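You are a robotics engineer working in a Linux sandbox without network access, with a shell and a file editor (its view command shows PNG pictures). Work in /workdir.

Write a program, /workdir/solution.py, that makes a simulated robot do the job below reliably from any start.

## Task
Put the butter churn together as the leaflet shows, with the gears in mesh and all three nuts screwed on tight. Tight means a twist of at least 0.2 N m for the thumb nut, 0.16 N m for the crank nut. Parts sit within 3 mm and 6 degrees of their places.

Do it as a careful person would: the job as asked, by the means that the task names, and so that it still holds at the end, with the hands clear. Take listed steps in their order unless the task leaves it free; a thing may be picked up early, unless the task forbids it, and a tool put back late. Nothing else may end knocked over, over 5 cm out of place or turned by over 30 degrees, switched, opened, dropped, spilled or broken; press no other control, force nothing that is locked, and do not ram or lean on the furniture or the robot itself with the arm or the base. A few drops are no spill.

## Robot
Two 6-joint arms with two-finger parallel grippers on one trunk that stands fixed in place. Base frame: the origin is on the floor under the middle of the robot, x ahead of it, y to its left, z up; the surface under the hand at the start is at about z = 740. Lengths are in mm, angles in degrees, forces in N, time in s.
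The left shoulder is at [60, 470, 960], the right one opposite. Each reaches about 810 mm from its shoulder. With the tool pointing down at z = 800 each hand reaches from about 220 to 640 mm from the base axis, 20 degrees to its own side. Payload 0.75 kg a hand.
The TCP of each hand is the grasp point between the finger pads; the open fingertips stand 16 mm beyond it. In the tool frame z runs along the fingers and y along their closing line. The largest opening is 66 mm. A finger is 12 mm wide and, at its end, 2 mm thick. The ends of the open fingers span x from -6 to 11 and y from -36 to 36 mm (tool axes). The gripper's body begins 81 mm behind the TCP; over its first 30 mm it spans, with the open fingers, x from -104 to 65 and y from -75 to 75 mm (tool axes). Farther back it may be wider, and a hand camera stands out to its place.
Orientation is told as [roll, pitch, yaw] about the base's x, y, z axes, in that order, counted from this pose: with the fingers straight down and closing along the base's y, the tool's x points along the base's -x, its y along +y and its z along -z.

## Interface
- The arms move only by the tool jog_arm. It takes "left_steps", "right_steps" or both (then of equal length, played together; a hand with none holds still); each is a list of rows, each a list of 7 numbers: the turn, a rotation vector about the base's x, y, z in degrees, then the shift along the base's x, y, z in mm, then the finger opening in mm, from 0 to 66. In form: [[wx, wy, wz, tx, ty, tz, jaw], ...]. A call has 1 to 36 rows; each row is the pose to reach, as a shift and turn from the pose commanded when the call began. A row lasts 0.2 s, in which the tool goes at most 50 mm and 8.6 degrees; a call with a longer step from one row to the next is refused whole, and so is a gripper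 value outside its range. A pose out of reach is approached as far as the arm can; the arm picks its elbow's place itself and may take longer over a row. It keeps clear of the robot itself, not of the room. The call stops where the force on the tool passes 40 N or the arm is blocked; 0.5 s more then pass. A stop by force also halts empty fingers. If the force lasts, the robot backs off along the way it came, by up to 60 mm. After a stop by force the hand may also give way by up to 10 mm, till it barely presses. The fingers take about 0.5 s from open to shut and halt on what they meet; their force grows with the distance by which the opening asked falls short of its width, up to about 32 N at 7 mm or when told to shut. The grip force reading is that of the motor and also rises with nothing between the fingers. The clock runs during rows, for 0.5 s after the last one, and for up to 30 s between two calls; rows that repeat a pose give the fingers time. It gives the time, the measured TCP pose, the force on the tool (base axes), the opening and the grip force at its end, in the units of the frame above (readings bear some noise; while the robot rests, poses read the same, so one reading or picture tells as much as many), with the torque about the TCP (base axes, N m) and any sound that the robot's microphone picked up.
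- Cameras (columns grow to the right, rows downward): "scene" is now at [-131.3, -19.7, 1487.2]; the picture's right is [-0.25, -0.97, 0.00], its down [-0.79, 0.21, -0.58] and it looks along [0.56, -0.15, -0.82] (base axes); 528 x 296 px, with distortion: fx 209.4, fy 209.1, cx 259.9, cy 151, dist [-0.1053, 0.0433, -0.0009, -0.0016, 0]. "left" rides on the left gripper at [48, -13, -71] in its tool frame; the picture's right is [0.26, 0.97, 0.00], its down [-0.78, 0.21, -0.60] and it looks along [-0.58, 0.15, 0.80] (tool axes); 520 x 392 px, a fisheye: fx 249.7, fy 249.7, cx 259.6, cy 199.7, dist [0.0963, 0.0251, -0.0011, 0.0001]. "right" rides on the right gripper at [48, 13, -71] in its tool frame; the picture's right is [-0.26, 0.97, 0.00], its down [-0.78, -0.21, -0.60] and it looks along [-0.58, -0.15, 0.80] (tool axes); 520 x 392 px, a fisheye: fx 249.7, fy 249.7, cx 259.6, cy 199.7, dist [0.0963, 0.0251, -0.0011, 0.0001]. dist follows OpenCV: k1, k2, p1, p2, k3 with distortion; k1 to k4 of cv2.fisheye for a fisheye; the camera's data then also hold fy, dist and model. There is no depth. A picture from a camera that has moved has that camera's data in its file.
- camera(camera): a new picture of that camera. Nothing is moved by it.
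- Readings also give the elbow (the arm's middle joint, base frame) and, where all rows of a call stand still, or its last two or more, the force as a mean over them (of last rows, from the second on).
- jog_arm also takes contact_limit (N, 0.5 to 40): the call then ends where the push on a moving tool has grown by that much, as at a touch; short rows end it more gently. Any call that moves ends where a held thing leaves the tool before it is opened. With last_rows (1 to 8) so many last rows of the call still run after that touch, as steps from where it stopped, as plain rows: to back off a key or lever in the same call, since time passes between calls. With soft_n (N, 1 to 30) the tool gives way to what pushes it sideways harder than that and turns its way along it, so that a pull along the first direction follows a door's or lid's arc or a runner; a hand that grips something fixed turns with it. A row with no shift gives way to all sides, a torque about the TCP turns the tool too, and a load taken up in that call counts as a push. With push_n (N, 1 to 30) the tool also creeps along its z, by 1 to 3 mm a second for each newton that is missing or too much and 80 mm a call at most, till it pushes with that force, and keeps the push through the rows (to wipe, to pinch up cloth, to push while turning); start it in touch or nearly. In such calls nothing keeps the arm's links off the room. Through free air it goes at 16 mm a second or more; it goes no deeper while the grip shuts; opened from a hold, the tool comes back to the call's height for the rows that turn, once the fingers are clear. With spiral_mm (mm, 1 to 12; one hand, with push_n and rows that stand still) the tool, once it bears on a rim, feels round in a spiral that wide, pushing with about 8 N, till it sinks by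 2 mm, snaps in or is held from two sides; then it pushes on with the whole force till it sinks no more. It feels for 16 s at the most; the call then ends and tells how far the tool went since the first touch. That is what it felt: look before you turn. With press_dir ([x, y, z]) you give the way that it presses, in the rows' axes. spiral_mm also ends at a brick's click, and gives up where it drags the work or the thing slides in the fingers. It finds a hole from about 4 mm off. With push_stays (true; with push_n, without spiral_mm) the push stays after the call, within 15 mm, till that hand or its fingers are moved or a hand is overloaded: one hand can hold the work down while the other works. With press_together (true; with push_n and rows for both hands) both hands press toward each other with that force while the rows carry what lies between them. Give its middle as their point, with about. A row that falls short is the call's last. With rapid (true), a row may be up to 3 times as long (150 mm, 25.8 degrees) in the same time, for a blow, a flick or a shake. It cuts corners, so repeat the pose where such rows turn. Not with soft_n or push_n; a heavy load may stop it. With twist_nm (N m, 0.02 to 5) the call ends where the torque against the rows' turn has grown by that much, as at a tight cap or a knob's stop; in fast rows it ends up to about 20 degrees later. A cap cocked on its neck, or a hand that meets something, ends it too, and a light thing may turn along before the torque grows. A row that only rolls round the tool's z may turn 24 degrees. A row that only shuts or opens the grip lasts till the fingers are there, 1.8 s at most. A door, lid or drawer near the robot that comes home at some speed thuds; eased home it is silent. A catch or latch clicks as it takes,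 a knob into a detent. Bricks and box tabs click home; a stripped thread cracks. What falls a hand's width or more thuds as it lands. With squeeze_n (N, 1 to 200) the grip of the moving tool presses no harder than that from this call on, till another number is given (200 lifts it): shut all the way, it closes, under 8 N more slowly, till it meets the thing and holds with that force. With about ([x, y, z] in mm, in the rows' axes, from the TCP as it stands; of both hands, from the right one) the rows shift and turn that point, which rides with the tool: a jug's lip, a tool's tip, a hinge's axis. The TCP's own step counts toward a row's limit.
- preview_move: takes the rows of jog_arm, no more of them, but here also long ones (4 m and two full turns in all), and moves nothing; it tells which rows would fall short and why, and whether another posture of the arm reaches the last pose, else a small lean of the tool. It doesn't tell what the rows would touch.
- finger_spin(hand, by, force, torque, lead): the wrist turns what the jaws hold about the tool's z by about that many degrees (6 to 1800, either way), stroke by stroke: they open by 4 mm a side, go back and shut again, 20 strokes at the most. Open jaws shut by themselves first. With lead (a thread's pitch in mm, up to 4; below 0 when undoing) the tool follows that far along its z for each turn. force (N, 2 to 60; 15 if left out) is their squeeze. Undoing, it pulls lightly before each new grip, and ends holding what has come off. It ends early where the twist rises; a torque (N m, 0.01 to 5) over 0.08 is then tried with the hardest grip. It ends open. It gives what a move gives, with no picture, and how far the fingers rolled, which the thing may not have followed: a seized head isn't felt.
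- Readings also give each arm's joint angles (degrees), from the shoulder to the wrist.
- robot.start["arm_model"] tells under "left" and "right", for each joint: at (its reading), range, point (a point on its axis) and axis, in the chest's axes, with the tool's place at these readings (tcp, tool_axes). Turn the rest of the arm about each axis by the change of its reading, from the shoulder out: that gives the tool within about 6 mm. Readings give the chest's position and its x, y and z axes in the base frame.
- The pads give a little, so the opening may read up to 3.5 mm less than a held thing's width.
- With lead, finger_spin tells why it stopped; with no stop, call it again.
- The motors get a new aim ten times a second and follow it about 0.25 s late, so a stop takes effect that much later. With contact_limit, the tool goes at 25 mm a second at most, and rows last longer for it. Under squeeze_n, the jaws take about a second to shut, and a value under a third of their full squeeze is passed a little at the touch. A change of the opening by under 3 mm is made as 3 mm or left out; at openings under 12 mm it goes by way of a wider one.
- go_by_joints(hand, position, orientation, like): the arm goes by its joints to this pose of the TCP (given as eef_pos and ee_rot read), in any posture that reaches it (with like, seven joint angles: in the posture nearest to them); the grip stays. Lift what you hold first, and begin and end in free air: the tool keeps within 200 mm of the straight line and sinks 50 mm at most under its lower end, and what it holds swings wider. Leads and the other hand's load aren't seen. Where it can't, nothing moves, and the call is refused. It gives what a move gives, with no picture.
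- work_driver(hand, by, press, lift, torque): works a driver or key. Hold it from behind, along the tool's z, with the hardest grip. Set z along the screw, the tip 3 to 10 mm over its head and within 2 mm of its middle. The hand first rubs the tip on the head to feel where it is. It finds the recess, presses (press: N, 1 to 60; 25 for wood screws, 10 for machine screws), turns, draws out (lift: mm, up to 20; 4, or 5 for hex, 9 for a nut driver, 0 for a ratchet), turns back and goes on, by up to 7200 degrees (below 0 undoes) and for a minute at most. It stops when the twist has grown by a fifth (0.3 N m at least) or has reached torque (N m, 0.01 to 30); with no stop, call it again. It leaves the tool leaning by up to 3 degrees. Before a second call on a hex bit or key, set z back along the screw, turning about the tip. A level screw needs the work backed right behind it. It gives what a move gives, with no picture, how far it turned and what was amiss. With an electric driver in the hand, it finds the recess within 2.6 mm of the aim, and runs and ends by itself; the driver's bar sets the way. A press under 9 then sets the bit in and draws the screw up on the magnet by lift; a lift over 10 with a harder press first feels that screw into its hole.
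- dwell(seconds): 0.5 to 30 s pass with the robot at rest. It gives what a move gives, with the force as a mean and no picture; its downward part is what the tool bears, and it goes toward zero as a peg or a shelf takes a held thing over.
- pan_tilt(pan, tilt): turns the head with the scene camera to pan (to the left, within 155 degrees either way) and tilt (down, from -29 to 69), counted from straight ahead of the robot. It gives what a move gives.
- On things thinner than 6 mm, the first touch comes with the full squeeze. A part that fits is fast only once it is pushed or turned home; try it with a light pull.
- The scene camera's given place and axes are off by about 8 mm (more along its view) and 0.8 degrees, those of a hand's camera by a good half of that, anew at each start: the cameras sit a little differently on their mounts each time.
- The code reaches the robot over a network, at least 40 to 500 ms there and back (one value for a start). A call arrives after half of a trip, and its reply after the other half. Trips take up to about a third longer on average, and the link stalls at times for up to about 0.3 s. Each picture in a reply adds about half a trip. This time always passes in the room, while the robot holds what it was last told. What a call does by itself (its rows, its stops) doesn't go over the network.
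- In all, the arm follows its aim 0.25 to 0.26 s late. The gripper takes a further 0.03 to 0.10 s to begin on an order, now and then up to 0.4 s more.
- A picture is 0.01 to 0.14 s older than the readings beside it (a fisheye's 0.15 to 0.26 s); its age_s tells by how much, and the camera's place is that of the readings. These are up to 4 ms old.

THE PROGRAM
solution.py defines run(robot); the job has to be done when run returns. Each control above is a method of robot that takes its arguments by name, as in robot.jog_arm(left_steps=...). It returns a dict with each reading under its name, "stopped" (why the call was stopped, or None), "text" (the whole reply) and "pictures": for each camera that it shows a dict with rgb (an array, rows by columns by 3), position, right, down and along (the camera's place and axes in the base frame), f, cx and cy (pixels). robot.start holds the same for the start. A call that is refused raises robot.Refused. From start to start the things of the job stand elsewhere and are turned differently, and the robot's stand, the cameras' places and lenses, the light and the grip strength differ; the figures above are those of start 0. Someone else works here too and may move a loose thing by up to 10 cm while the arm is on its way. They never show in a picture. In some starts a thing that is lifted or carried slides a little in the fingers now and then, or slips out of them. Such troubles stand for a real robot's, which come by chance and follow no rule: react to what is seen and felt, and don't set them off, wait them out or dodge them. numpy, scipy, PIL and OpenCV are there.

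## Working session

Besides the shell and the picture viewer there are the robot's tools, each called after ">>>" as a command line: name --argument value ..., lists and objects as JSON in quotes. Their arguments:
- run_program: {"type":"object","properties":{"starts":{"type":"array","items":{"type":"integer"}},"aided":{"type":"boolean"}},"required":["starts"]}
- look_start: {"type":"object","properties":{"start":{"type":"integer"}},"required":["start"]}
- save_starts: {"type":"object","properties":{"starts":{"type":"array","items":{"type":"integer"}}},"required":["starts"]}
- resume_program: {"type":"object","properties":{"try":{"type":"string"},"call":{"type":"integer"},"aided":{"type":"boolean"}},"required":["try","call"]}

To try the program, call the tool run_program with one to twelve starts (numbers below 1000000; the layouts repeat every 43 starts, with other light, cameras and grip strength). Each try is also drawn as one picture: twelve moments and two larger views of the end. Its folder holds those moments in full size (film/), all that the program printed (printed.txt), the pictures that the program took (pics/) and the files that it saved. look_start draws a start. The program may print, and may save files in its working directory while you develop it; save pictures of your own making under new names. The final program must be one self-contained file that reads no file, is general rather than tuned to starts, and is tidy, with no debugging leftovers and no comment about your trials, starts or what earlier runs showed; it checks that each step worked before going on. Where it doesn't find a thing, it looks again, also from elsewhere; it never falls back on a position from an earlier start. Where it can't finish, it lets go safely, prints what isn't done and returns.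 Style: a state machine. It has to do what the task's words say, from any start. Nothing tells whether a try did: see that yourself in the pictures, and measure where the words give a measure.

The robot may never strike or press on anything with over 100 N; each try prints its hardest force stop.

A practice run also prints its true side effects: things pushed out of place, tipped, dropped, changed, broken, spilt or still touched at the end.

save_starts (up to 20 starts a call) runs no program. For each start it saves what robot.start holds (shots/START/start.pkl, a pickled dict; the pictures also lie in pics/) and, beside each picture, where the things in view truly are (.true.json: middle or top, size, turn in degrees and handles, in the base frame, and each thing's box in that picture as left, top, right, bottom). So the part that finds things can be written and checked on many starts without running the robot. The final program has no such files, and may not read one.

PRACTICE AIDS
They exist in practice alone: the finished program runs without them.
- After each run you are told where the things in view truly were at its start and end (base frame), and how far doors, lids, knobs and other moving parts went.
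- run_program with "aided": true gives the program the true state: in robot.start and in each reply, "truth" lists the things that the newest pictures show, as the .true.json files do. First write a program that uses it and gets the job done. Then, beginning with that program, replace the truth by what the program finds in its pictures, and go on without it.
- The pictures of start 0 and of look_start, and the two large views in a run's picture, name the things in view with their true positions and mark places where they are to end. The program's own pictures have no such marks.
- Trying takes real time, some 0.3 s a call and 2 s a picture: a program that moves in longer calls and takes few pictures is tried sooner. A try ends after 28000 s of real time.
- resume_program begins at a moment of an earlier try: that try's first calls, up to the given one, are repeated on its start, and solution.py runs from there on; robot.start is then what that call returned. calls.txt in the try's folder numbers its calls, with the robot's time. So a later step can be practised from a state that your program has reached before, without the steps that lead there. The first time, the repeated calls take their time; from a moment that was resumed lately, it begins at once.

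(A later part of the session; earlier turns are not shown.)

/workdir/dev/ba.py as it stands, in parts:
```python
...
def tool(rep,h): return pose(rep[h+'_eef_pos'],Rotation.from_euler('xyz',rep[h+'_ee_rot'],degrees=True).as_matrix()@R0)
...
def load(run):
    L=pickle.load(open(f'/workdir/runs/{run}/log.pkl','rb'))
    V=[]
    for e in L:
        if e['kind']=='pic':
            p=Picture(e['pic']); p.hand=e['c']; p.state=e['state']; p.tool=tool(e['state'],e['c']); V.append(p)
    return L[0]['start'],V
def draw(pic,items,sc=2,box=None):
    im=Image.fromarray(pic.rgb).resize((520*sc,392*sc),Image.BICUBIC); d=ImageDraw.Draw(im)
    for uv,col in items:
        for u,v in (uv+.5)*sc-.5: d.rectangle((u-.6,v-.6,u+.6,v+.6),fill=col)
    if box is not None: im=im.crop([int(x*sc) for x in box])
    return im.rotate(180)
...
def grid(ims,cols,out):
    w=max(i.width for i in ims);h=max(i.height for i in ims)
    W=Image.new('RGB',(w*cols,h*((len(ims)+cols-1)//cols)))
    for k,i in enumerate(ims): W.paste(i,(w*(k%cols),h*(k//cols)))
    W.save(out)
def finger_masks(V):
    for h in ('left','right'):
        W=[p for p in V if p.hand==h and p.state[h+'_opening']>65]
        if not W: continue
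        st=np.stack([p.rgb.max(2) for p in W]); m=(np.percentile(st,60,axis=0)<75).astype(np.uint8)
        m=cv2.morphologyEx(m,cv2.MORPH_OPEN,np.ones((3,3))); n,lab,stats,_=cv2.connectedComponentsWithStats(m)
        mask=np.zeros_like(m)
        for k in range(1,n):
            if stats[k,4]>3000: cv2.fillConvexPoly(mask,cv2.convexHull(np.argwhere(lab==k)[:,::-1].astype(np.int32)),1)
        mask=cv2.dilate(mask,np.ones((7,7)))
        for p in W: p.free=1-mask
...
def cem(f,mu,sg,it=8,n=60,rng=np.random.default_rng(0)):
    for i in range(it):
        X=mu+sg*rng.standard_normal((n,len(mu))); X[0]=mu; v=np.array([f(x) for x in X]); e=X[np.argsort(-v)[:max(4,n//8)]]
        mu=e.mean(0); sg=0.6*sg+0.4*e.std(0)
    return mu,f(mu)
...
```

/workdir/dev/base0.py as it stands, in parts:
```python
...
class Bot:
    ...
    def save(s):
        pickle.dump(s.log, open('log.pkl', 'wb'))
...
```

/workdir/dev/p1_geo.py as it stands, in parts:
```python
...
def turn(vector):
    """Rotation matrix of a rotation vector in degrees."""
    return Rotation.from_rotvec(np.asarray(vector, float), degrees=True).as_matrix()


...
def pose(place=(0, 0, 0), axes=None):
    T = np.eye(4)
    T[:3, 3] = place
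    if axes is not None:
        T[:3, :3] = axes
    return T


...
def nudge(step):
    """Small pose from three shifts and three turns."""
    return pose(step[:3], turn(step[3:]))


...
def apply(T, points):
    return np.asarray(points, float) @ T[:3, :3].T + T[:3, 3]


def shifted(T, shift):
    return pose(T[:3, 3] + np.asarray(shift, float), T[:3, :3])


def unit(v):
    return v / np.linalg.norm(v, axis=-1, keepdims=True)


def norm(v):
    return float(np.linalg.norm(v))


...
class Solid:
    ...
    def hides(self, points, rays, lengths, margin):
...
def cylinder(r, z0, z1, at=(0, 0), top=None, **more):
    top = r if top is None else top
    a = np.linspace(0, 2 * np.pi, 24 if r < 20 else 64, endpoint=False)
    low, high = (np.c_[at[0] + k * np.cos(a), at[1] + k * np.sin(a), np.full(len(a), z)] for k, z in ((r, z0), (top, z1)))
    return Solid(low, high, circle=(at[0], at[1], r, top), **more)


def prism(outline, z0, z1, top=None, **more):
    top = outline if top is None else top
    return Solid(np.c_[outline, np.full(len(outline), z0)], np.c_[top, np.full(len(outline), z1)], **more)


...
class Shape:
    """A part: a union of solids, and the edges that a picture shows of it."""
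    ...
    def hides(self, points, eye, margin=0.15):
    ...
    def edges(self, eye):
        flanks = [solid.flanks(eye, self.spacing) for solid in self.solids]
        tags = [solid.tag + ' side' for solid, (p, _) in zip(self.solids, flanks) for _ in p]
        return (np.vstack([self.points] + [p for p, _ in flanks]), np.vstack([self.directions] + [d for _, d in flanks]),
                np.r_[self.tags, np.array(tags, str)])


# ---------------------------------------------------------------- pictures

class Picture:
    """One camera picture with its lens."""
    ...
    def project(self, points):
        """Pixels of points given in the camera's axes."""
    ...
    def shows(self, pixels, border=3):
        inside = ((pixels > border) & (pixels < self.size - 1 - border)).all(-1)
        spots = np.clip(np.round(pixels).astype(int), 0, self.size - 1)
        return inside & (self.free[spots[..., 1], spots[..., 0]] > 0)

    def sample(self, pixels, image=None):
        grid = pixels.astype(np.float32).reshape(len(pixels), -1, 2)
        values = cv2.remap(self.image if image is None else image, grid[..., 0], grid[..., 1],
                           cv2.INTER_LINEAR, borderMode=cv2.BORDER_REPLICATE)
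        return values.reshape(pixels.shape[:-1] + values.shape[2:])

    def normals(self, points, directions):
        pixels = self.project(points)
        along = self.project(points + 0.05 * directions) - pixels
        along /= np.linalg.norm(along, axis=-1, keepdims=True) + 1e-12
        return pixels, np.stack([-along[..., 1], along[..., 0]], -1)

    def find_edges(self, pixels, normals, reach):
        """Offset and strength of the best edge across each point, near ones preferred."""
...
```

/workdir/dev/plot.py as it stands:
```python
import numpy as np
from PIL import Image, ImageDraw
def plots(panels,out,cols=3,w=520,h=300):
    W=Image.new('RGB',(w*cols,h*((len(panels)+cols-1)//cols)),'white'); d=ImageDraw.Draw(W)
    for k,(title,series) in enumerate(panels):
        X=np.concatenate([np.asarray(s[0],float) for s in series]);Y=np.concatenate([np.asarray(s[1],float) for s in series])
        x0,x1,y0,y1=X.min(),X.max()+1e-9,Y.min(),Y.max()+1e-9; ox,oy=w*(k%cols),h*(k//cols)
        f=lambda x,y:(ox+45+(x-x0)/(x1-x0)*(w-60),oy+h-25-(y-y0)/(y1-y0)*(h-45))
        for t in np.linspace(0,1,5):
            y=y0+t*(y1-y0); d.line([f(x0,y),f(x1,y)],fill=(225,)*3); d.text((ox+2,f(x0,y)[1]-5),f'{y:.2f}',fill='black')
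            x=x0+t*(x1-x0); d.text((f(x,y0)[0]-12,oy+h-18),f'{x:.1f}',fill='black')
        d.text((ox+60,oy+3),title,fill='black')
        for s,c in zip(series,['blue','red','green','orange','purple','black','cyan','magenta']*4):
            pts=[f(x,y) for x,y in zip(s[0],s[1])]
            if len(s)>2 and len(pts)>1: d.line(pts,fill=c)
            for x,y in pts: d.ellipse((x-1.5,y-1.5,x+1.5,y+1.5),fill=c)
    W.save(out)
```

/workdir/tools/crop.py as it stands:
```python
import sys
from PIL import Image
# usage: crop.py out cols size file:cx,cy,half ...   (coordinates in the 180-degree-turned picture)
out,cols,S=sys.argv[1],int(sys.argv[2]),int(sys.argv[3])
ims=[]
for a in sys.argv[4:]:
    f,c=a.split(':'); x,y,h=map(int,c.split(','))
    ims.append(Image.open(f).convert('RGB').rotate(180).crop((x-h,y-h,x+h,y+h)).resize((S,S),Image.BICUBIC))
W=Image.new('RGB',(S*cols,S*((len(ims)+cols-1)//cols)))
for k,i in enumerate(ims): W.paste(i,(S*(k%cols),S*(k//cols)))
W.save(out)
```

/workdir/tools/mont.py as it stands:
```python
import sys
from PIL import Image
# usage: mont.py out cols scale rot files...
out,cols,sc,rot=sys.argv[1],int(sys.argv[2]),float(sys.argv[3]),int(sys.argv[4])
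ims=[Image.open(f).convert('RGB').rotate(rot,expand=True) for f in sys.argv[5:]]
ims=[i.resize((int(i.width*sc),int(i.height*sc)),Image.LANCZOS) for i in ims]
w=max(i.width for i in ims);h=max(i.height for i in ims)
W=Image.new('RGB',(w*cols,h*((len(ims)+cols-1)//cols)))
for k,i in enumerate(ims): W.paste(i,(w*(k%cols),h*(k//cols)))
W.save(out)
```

```bash
cd /workdir; cat > /tmp/b.py <<'E'
import sys; sys.path.insert(0,'/workdir/dev')
from ba import *
from scipy.optimize import least_squares
np.set_printoptions(suppress=True,linewidth=200,precision=1)
st,V=load('005_start6')
p=V[0]; M=inv(p.tool)@p.told@nudge(np.array([5.05,-3.5,-4.2,.29,-.1,-.12])); print(M[:3,3])
obs={'B':[(66,326,141),(35,288,150),(20,269,154),(-66,171,179),(-35,202,171),(-20,218,166)],
'A':[(66,326,160),(-66,177,195),(-35,209,189),(-20,225,185)],
'Ci':[(66,410,199),(35,331,215),(20,291,223),(-66,88,253),(-20,145,250),(-.01,188,244)],
'Co':[(66,488,176),(35,414,193),(20,373,198),(.01,319,210),(-35,80,257),(-20,95,254),(-.01,118,246)],
'Ei':[(66,488,288),(35,380,315),(20,325,327),(.01,237,337),(-20,98,345),(-.01,152,343)],
'Eo':[(35,507,282),(20,462,296),(.01,382,320),(-20,48,339),(-.01,70,340),(-35,28,335)],
'Wtip':[(66,344,178),(35,300,187),(-66,159,216),(-35,194,208),(-20,213,205)],
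'Wfar':[(66,418,356),(35,357,369),(-66,130,380),(-35,173,383),(-20,198,385)],
'Ki':[(66,450,194),(35,350,217),(20,298,226),(.01,224,238),(-66,50,263),(-35,85,260),(-20,112,256),(-.01,165,250)],
}
def res(x):
    C=inv(shifted(M,(0,x[-1],0))); r=[]
    for i,o in enumerate(obs.values()):
        X=x[3*i:3*i+3]
        for op,u,v in o: r+=list(p.project(apply(C,[X[0],np.sign(op)*X[1]+op/2,X[2]]))-(u,v))
    return np.array(r)
s=least_squares(res,np.r_[np.tile([10,3,-20],len(obs)),0],loss='soft_l1')
print(s.x[-1],np.abs(s.fun).mean())
for i,k in enumerate(obs): print(k,s.x[3*i:3*i+3])
E
python3 /tmp/b.py
```

```text
[ 51.1  17.9 -72.3]
-0.1934454361097012 1.9289048795894888
B [ 8.7  0.2 15.9]
A [ 1.7 -0.7 12.7]
Ci [ 19.6   5.5 -37.7]
Co [ 21.7  20.9 -38.3]
Ei [ 19.9   7.5 -58.5]
Eo [ 18.3  27.  -58. ]
Wtip [ 3.6  1.5 -3. ]
Wfar [-15.7   6.7 -55.2]
Ki [ 25.8   6.8 -45.2]
```

```bash
cd /workdir; cat > dev/fing.py <<'E'
import sys; sys.path.insert(0,'/workdir/dev')
from ba import *
np.set_printoptions(suppress=True,linewidth=200,precision=2)
F=dict(zt=15.7,xa=0.5,xb=8.7,i0=0,o0=2,xd=-11.5,xc=21,i1=5.3,o1=21,kx=17,kz=-51,kr=10,xe=-16.5,i2=7)
def rect(x0,x1,t0,t1,s):
    y0,y1=sorted((s*t0,s*t1)); return np.array([[x1,y1],[x0,y1],[x0,y0],[x1,y0]])
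def fingers(F,op):
    parts=[]
    for s in (1,-1):
        mid=rect(F['xd'],F['xc'],F['i1'],F['o1'],s)
        w=Shape([prism(mid,-38,F['zt'],top=rect(F['xa'],F['xb'],F['i0'],F['o0'],s),smooth=True,tag='wedge'),prism(rect(F['xe'],F['xc'],F['i2'],26,s),-55,-38,top=mid,smooth=True,tag='root')],1.0)
        parts.append((w,pose((0,s*op/2,0))))
        parts.append((Shape([cylinder(F['kr'],8,23,tag='bulge')],.7),pose((F['kx'],s*op/2,F['kz']),turn((-90*s,0,0)))))
    return parts
def pts(parts,C):
    A,B,G=[],[],[]
    for s,T in parts:
        p,d,t=s.edges(inv(C@T)[:3,3]); A.append(apply(T,p));B.append(d@T[:3,:3].T);G.append(t)
    return np.vstack(A),np.vstack(B),np.concatenate(G)
def vis(parts,C,A,B,G):
    ok=np.isin(G,['wedge side','wedge top','bulge side'])|((G=='root side')&(A[:,0]<0))
    eye=inv(C)[:3,3]; n=unit(np.cross(B,A-eye)); cover=[]
    for sg in (1,-1):
        far=A+sg*.4*n; far=eye+(far-eye)*6
        cover.append(np.any([s.hides(apply(inv(T),far),apply(inv(T),eye),0) for s,T in parts],0))
    return ok&(cover[0]!=cover[1]),np.where(cover[0],1,-1)[:,None]*n
if __name__=='__main__':
    G=[]
    for run,x in (('005_start0',[(2.3,3.2,-2.8),(1,2,0)]),('005_start6',[(5,-3.5,-4.2),(-.3,.8,.5)])):
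        st,V=load(run)
        for h,xx in zip(('right','left'),x):
            W=[p for p in V if p.hand==h]; W=W[:7]+W[8::6]
            for p in W: p.op=p.state[h+'_opening']
            G.append([W,inv(W[0].tool)@W[0].told,np.r_[xx,0,0,0]])
    for s in list(range(1,6))+list(range(7,20)):
        st=pickle.load(open(f'/workdir/shots/{s}/start.pkl','rb'))
        for h in ('right','left'):
            p=Picture(st['pictures'][h]); p.op=st[h+'_opening']; G.append([[p],inv(tool(st,h))@p.told,np.zeros(6)])
    for g in G[4:]:
        p=g[0][0]; parts=fingers(F,p.op); C=inv(g[1]); A,B,T=pts(parts,C); ok,n=vis(parts,C,A,B,T); A,n=A[ok],n[ok]; dark=cv2.GaussianBlur(np.clip(p.image.max(2),40,110),(0,0),1.5)
        def f(x):
            C=inv(g[1]@nudge(np.r_[x,0,0,0])); r=np.linalg.norm(apply(C,A),axis=1)[:,None]/250*2.5
            return (p.sample(p.project(apply(C,A-r*n)),dark)-p.sample(p.project(apply(C,A+r*n)),dark)).mean()
        g[2][:3]=cem(f,np.zeros(3),np.ones(3)*3,12,100)[0]
    keys=list(F); F0=dict(F)
    for reach in (8,6,5,4,3,3,2.5,2,2,2,2):
        n=len(keys)+6*len(G); H=np.zeros((n,n));gr=np.zeros(n);res=[]
        for i,k in enumerate(keys): w=1/9; H[i,i]+=w; gr[i]+=w*(F0[k]-F[k])
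        cache={}
        for j,g in enumerate(G):
            ii=len(keys)+6*j+np.arange(6); w=1/np.array([2.5]*3+[.25]*3)**2*30; H[ii,ii]+=w; gr[ii]-=w*g[2]
            for p in g[0]:
                op=round(p.op*2)/2
                if op not in cache: cache[op]=[fingers(F,op)]+[fingers({**F,k:F[k]+1e-4},op) for k in keys]
                parts=cache[op][0]; C=inv(g[1]@nudge(g[2])); A,B,T=pts(parts,C); ok,_=vis(parts,C,A,B,T); ok&=p.shows(p.project(apply(C,A)))
                uv,nn=p.normals(apply(C,A[ok]),B[ok]@C[:3,:3].T); off,st=p.find_edges(uv,nn,reach); w=(st/(st+8))/(1+(off/(0.25*reach))**2)**2/.5**2
                dd=lambda q:((p.project(q)-uv)*nn).sum(1); J=[]
                for q in cache[op][1:]:
                    a=pts(q,C)[0]; J.append(dd(apply(C,a[ok]))/1e-4 if len(a)==len(A) else 0*off)
                J+=[dd(apply(inv(g[1]@nudge(g[2]+np.eye(6)[a]*1e-3)),A[ok]))/1e-3 for a in range(6)]
                J=np.array(J).T; idx=np.r_[np.arange(len(keys)),ii]; H[np.ix_(idx,idx)]+=J.T@(J*w[:,None]); gr[idx]+=J.T@(w*off); res+=list(np.abs(off[st>5])); p.uv=uv
        x=np.linalg.solve(H,gr)
        for i,k in enumerate(keys): F[k]+=x[i]
        for j,g in enumerate(G): g[2]+=x[len(keys)+6*j:][:6]
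        print(reach,np.median(res))
    print({k:round(float(v),2) for k,v in F.items()})
    X=np.array([g[2] for g in G]); print(X[:4]); print('mean',X.mean(0),'sd',X.std(0))
    pickle.dump((F,X),open('/workdir/dev/fing.pkl','wb'))
    grid([draw(p,[(p.uv,'magenta')],2).resize((650,490)) for p in (G[2][0][0],G[2][0][3],G[1][0][2],G[5][0][0],G[10][0][0],G[17][0][0])],3,'/workdir/pics/m.png')
E
time python3 dev/fing.py
```

```text
Traceback (most recent call last):
  File "/workdir/dev/fing.py", line 64, in <module>
    for j,g in enumerate(G): g[2]+=x[len(keys)+6*j:][:6]
                             ^^^^^^^^^^^^^^^^^^^^^^^^^^^
numpy._core._exceptions._UFuncOutputCastingError: Cannot cast ufunc 'add' output from dtype('float64') to dtype('int64') with casting rule 'same_kind'

real	0m13.204s
user	0m12.995s
sys	0m0.344s
```

View /workdir/pics/m.png

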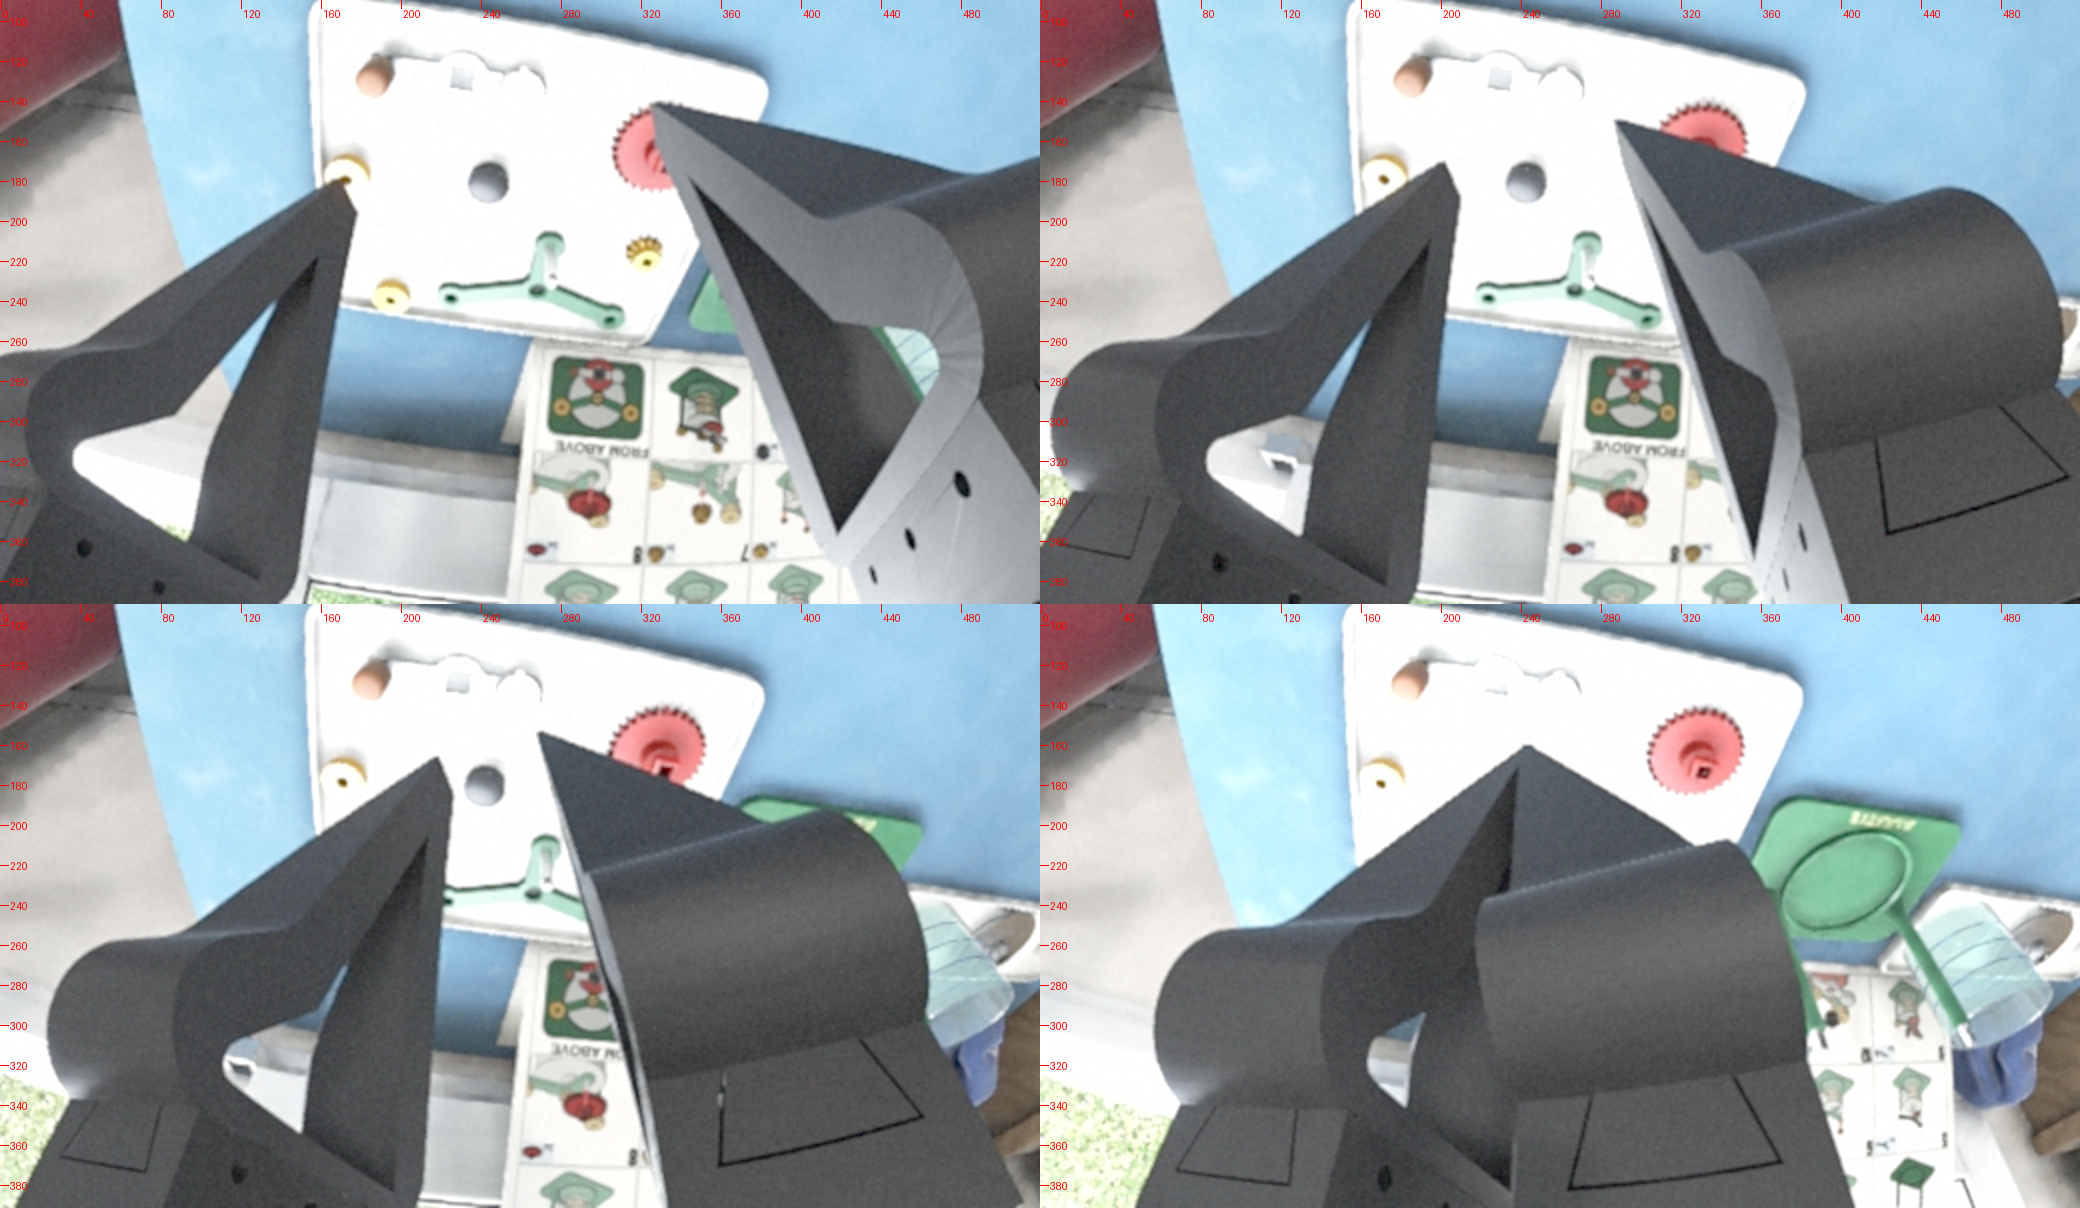

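```bash
cd /workdir; rm -f pics/m*.png; sed -i 's/np.r_\[xx,0,0,0\]/np.r_[xx,0.,0,0]/' dev/fing.py; time python3 dev/fing.py
```

```text
8 1.735345408320427
6 0.9747897619381547
5 0.6985453143715858
4 0.5136716929264367
3 0.4150227755308151
3 0.40478864684700966
2.5 0.36378011107444763
2 0.33540528267621994
2 0.33903318643569946
2 0.3342520147562027
2 0.32989324629306793
{'zt': 17.07, 'xa': -2.51, 'xb': 8.35, 'i0': -0.1, 'o0': 1.64, 'xd': -11.66, 'xc': 19.31, 'i1': 5.61, 'o1': 25.84, 'kx': 14.51, 'kz': -47.33, 'kr': 10.62, 'xe': -17.68, 'i2': 7.2}
[[ 1.75  3.61 -1.01  0.26  0.32 -0.04]
 [ 0.7   1.28  1.74 -0.09  0.11  0.13]
 [ 5.29 -3.69 -3.09  0.32  0.02 -0.2 ]
 [-0.53 -0.3   1.9   0.03  0.03 -0.13]]
mean [ 0.27  0.11  0.02  0.    0.02 -0.02] sd [3.03 2.86 2.3  0.08 0.08 0.08]
real	0m32.153s
user	0m31.941s
sys	0m0.400s
```

View /workdir/pics/m.png

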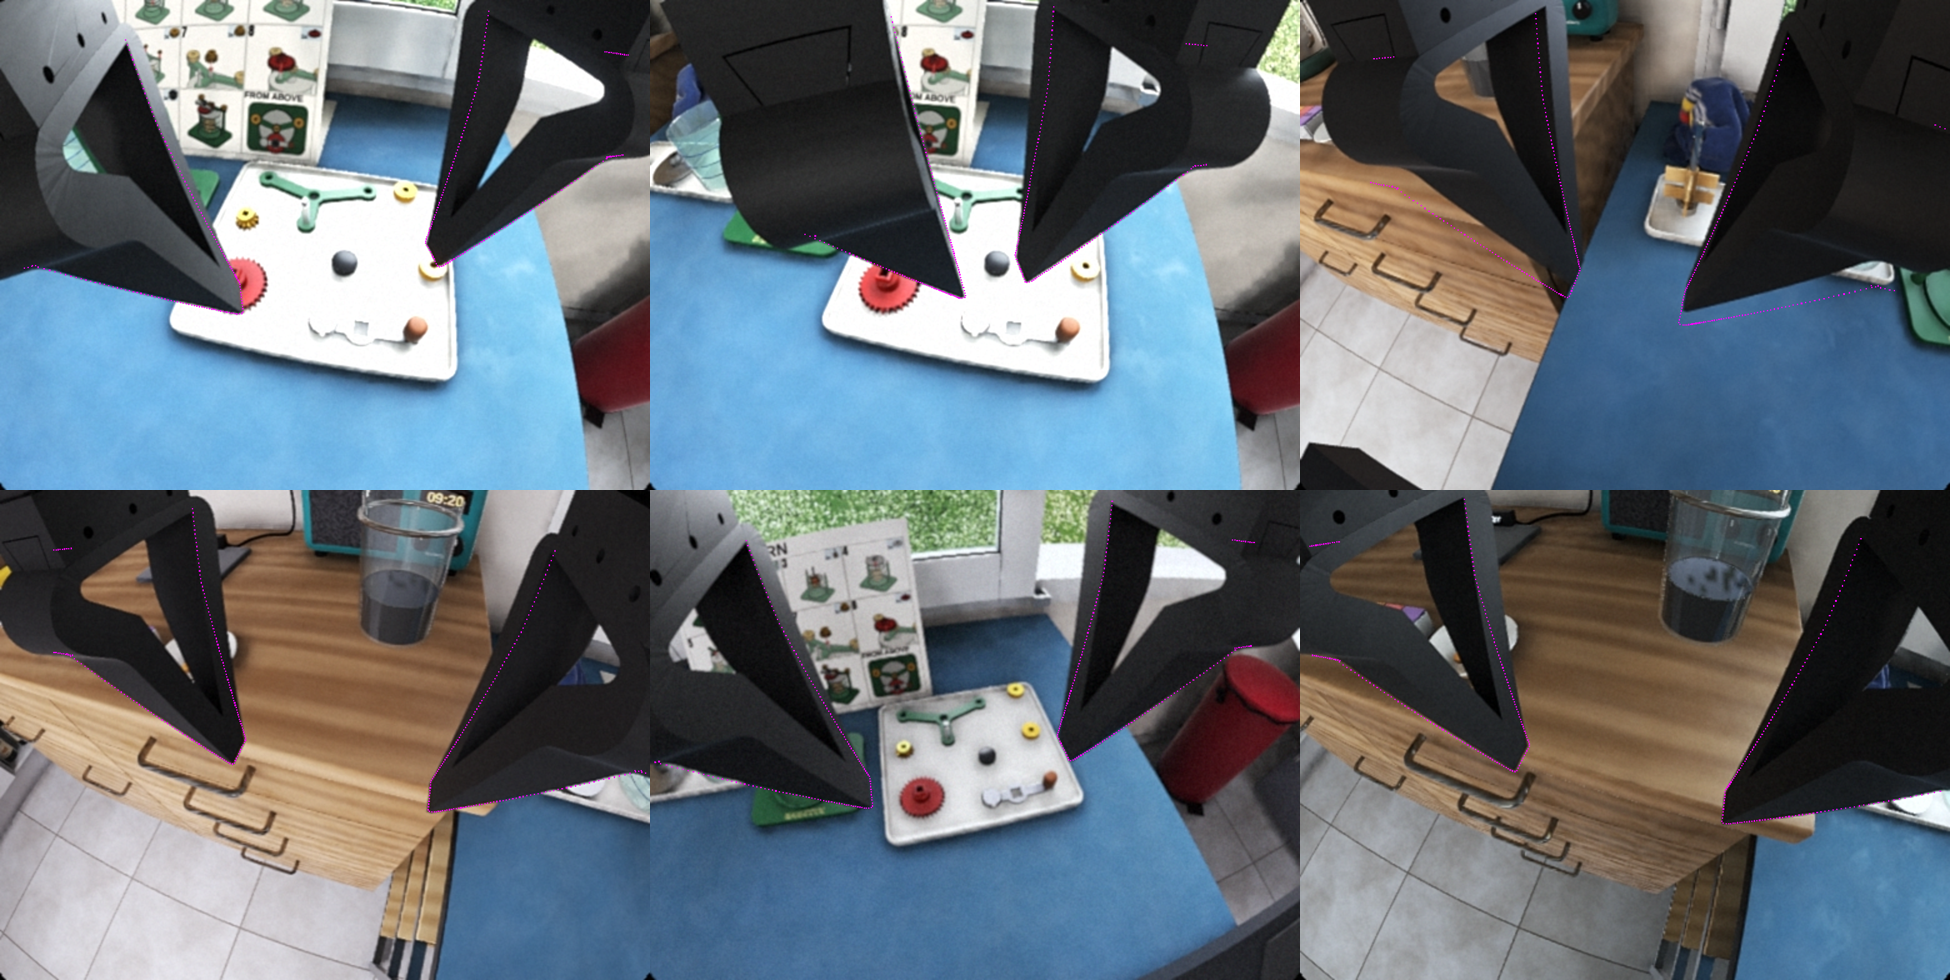

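```bash
cd /workdir; rm -f pics/m*.png; python3 - <<'E'
s=open('dev/fing.py').read()
s=s.replace("F=dict(zt=15.7,xa=0.5,xb=8.7,i0=0,o0=2,xd=-11.5,xc=21,i1=5.3,o1=21,kx=17,kz=-51,kr=10,xe=-16.5,i2=7)","F=dict(zt=16.5,xa=-2.5,xb=8.35,i0=0,o0=1.64,xd=-18,xc=19.3,i1=5.3,o1=25.8,kx=14.5,kz=-47.3,kr=10.6,xe=-23,i2=7)")
s=s.replace("cylinder(F['kr'],8,23","cylinder(F['kr'],8,32").replace("F['i2'],26,s","F['i2'],32,s")
s=s.replace("['wedge side','wedge top','bulge side'])|","['wedge side','wedge top'])|((G=='bulge side')&(A[:,2]>-46))|")
s=s.replace("for g in G[4:]:","for g in G:").replace("cem(f,np.zeros(3),np.ones(3)*3,12,100)","cem(f,np.zeros(3),np.ones(3)*3,14,200)")
s=s.replace("off,st=p.find_edges(uv,nn,reach);","p.image=cv2.GaussianBlur(np.clip(p.rgb,50 if reach>3 else 0,255).astype(np.float32),(0,0),.6); off,st=p.find_edges(uv,nn,reach);")
s=s.replace("**2*30","**2*10").replace("(8,6,5,4,3,3,2.5,2,2,2,2)","(12,10,8,6,5,4,3,3,2.5,2,2,2,2)")
open('dev/fing.py','w').write(s)
E
time python3 dev/fing.py | tail -7
```

```text
2 0.19450290501117706
{'zt': 16.21, 'xa': -1.44, 'xb': 8.48, 'i0': 0.05, 'o0': 1.76, 'xd': -21.11, 'xc': 19.11, 'i1': 5.42, 'o1': 25.75, 'kx': 16.8, 'kz': -46.91, 'kr': 8.68, 'xe': -27.35, 'i2': 7.21}
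[[ 1.73  4.43 -2.38  0.42  0.36 -0.04]
 [ 2.35 -1.88 -1.4  -0.11  0.03  0.09]
 [ 4.29 -2.19 -2.29  1.07  0.16 -0.2 ]
 [-3.06 -0.52 -3.56 -0.18  0.12  0.36]]
mean [ 0.1   0.11  0.09 -0.01  0.02 -0.02] sd [2.97 2.75 4.39 0.22 0.15 0.23]
real	0m54.778s
user	0m54.605s
sys	0m0.336s
```

View /workdir/pics/m.png

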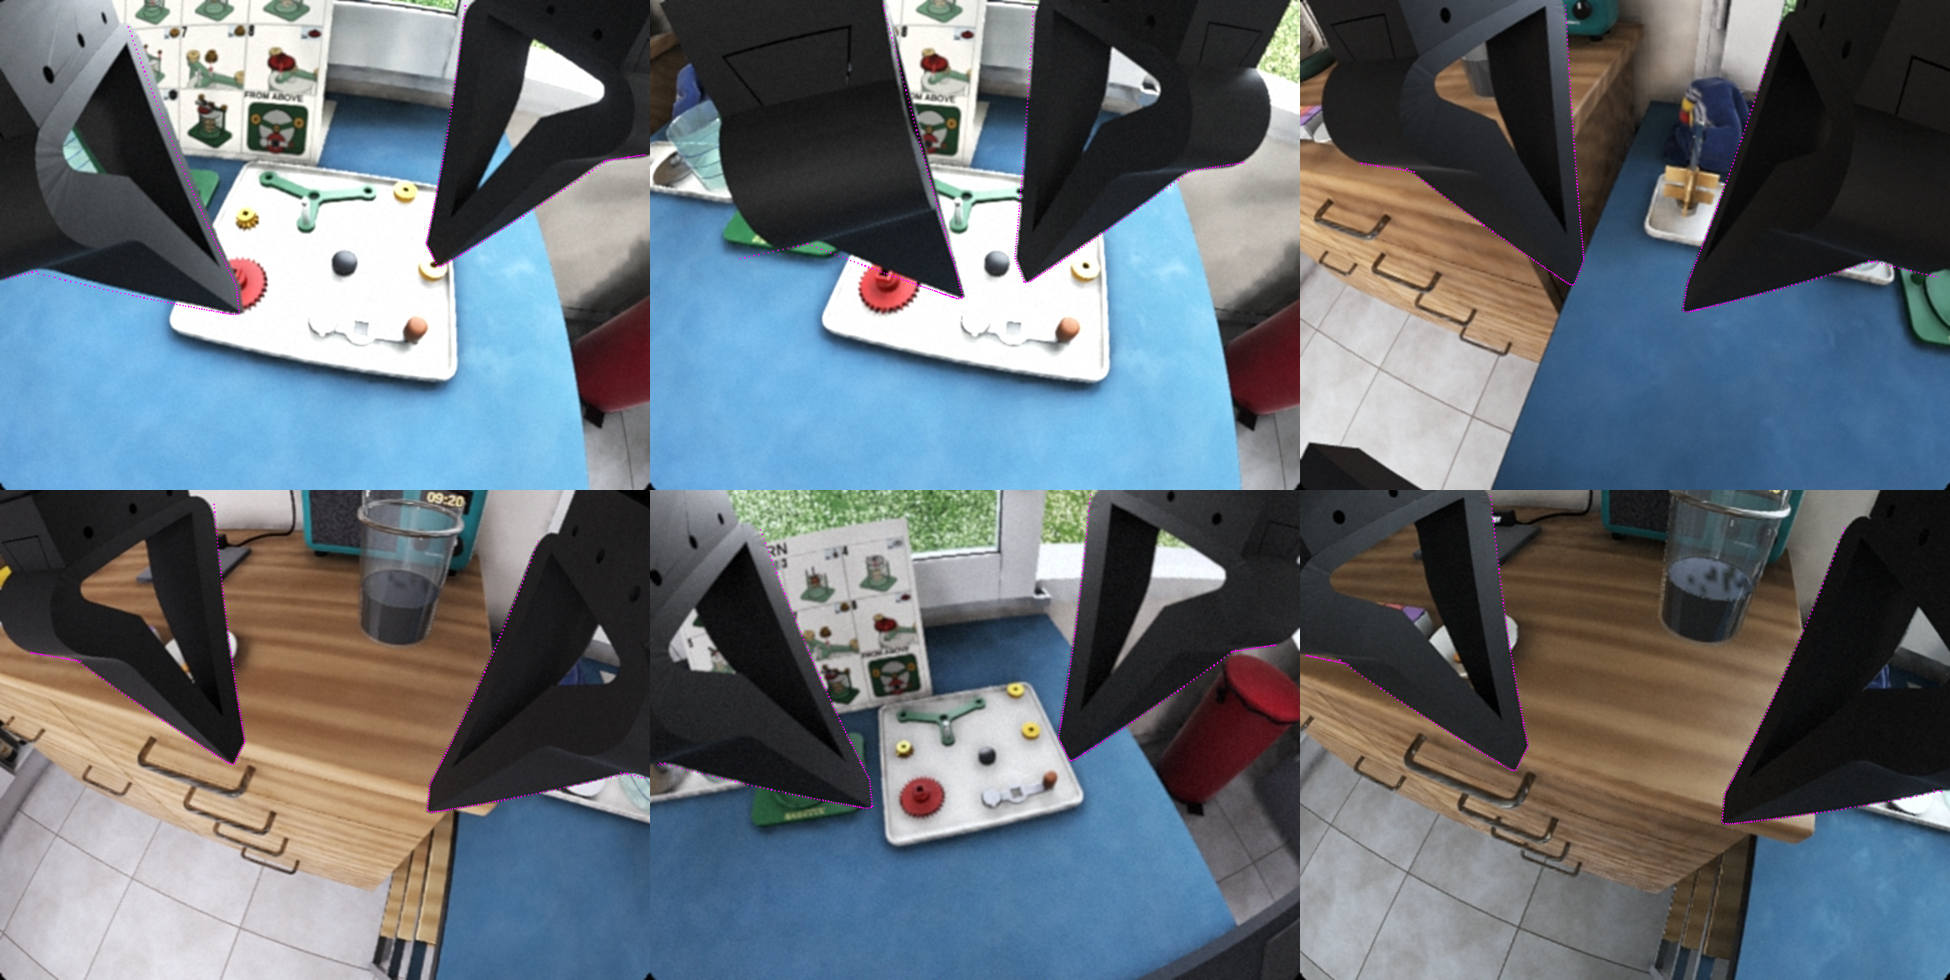

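```bash
cd /workdir; rm -f pics/m*.png
ls runs/006_start0/film; python3 -c "
from PIL import Image
import glob
f=sorted(glob.glob('runs/006_start0/film/*'))
print(Image.open(f[0]).size)
Image.open('runs/006_start0/film.png').save('pics/m.png')"
```

```text
00_0s.png
01_13s.png
02_34s.png
03_46s.png
04_66s.png
05_82s.png
06_100s.png
07_112s.png
08_132s.png
09_148s.png
10_176s.png
11_198s.png
(640, 400)
```

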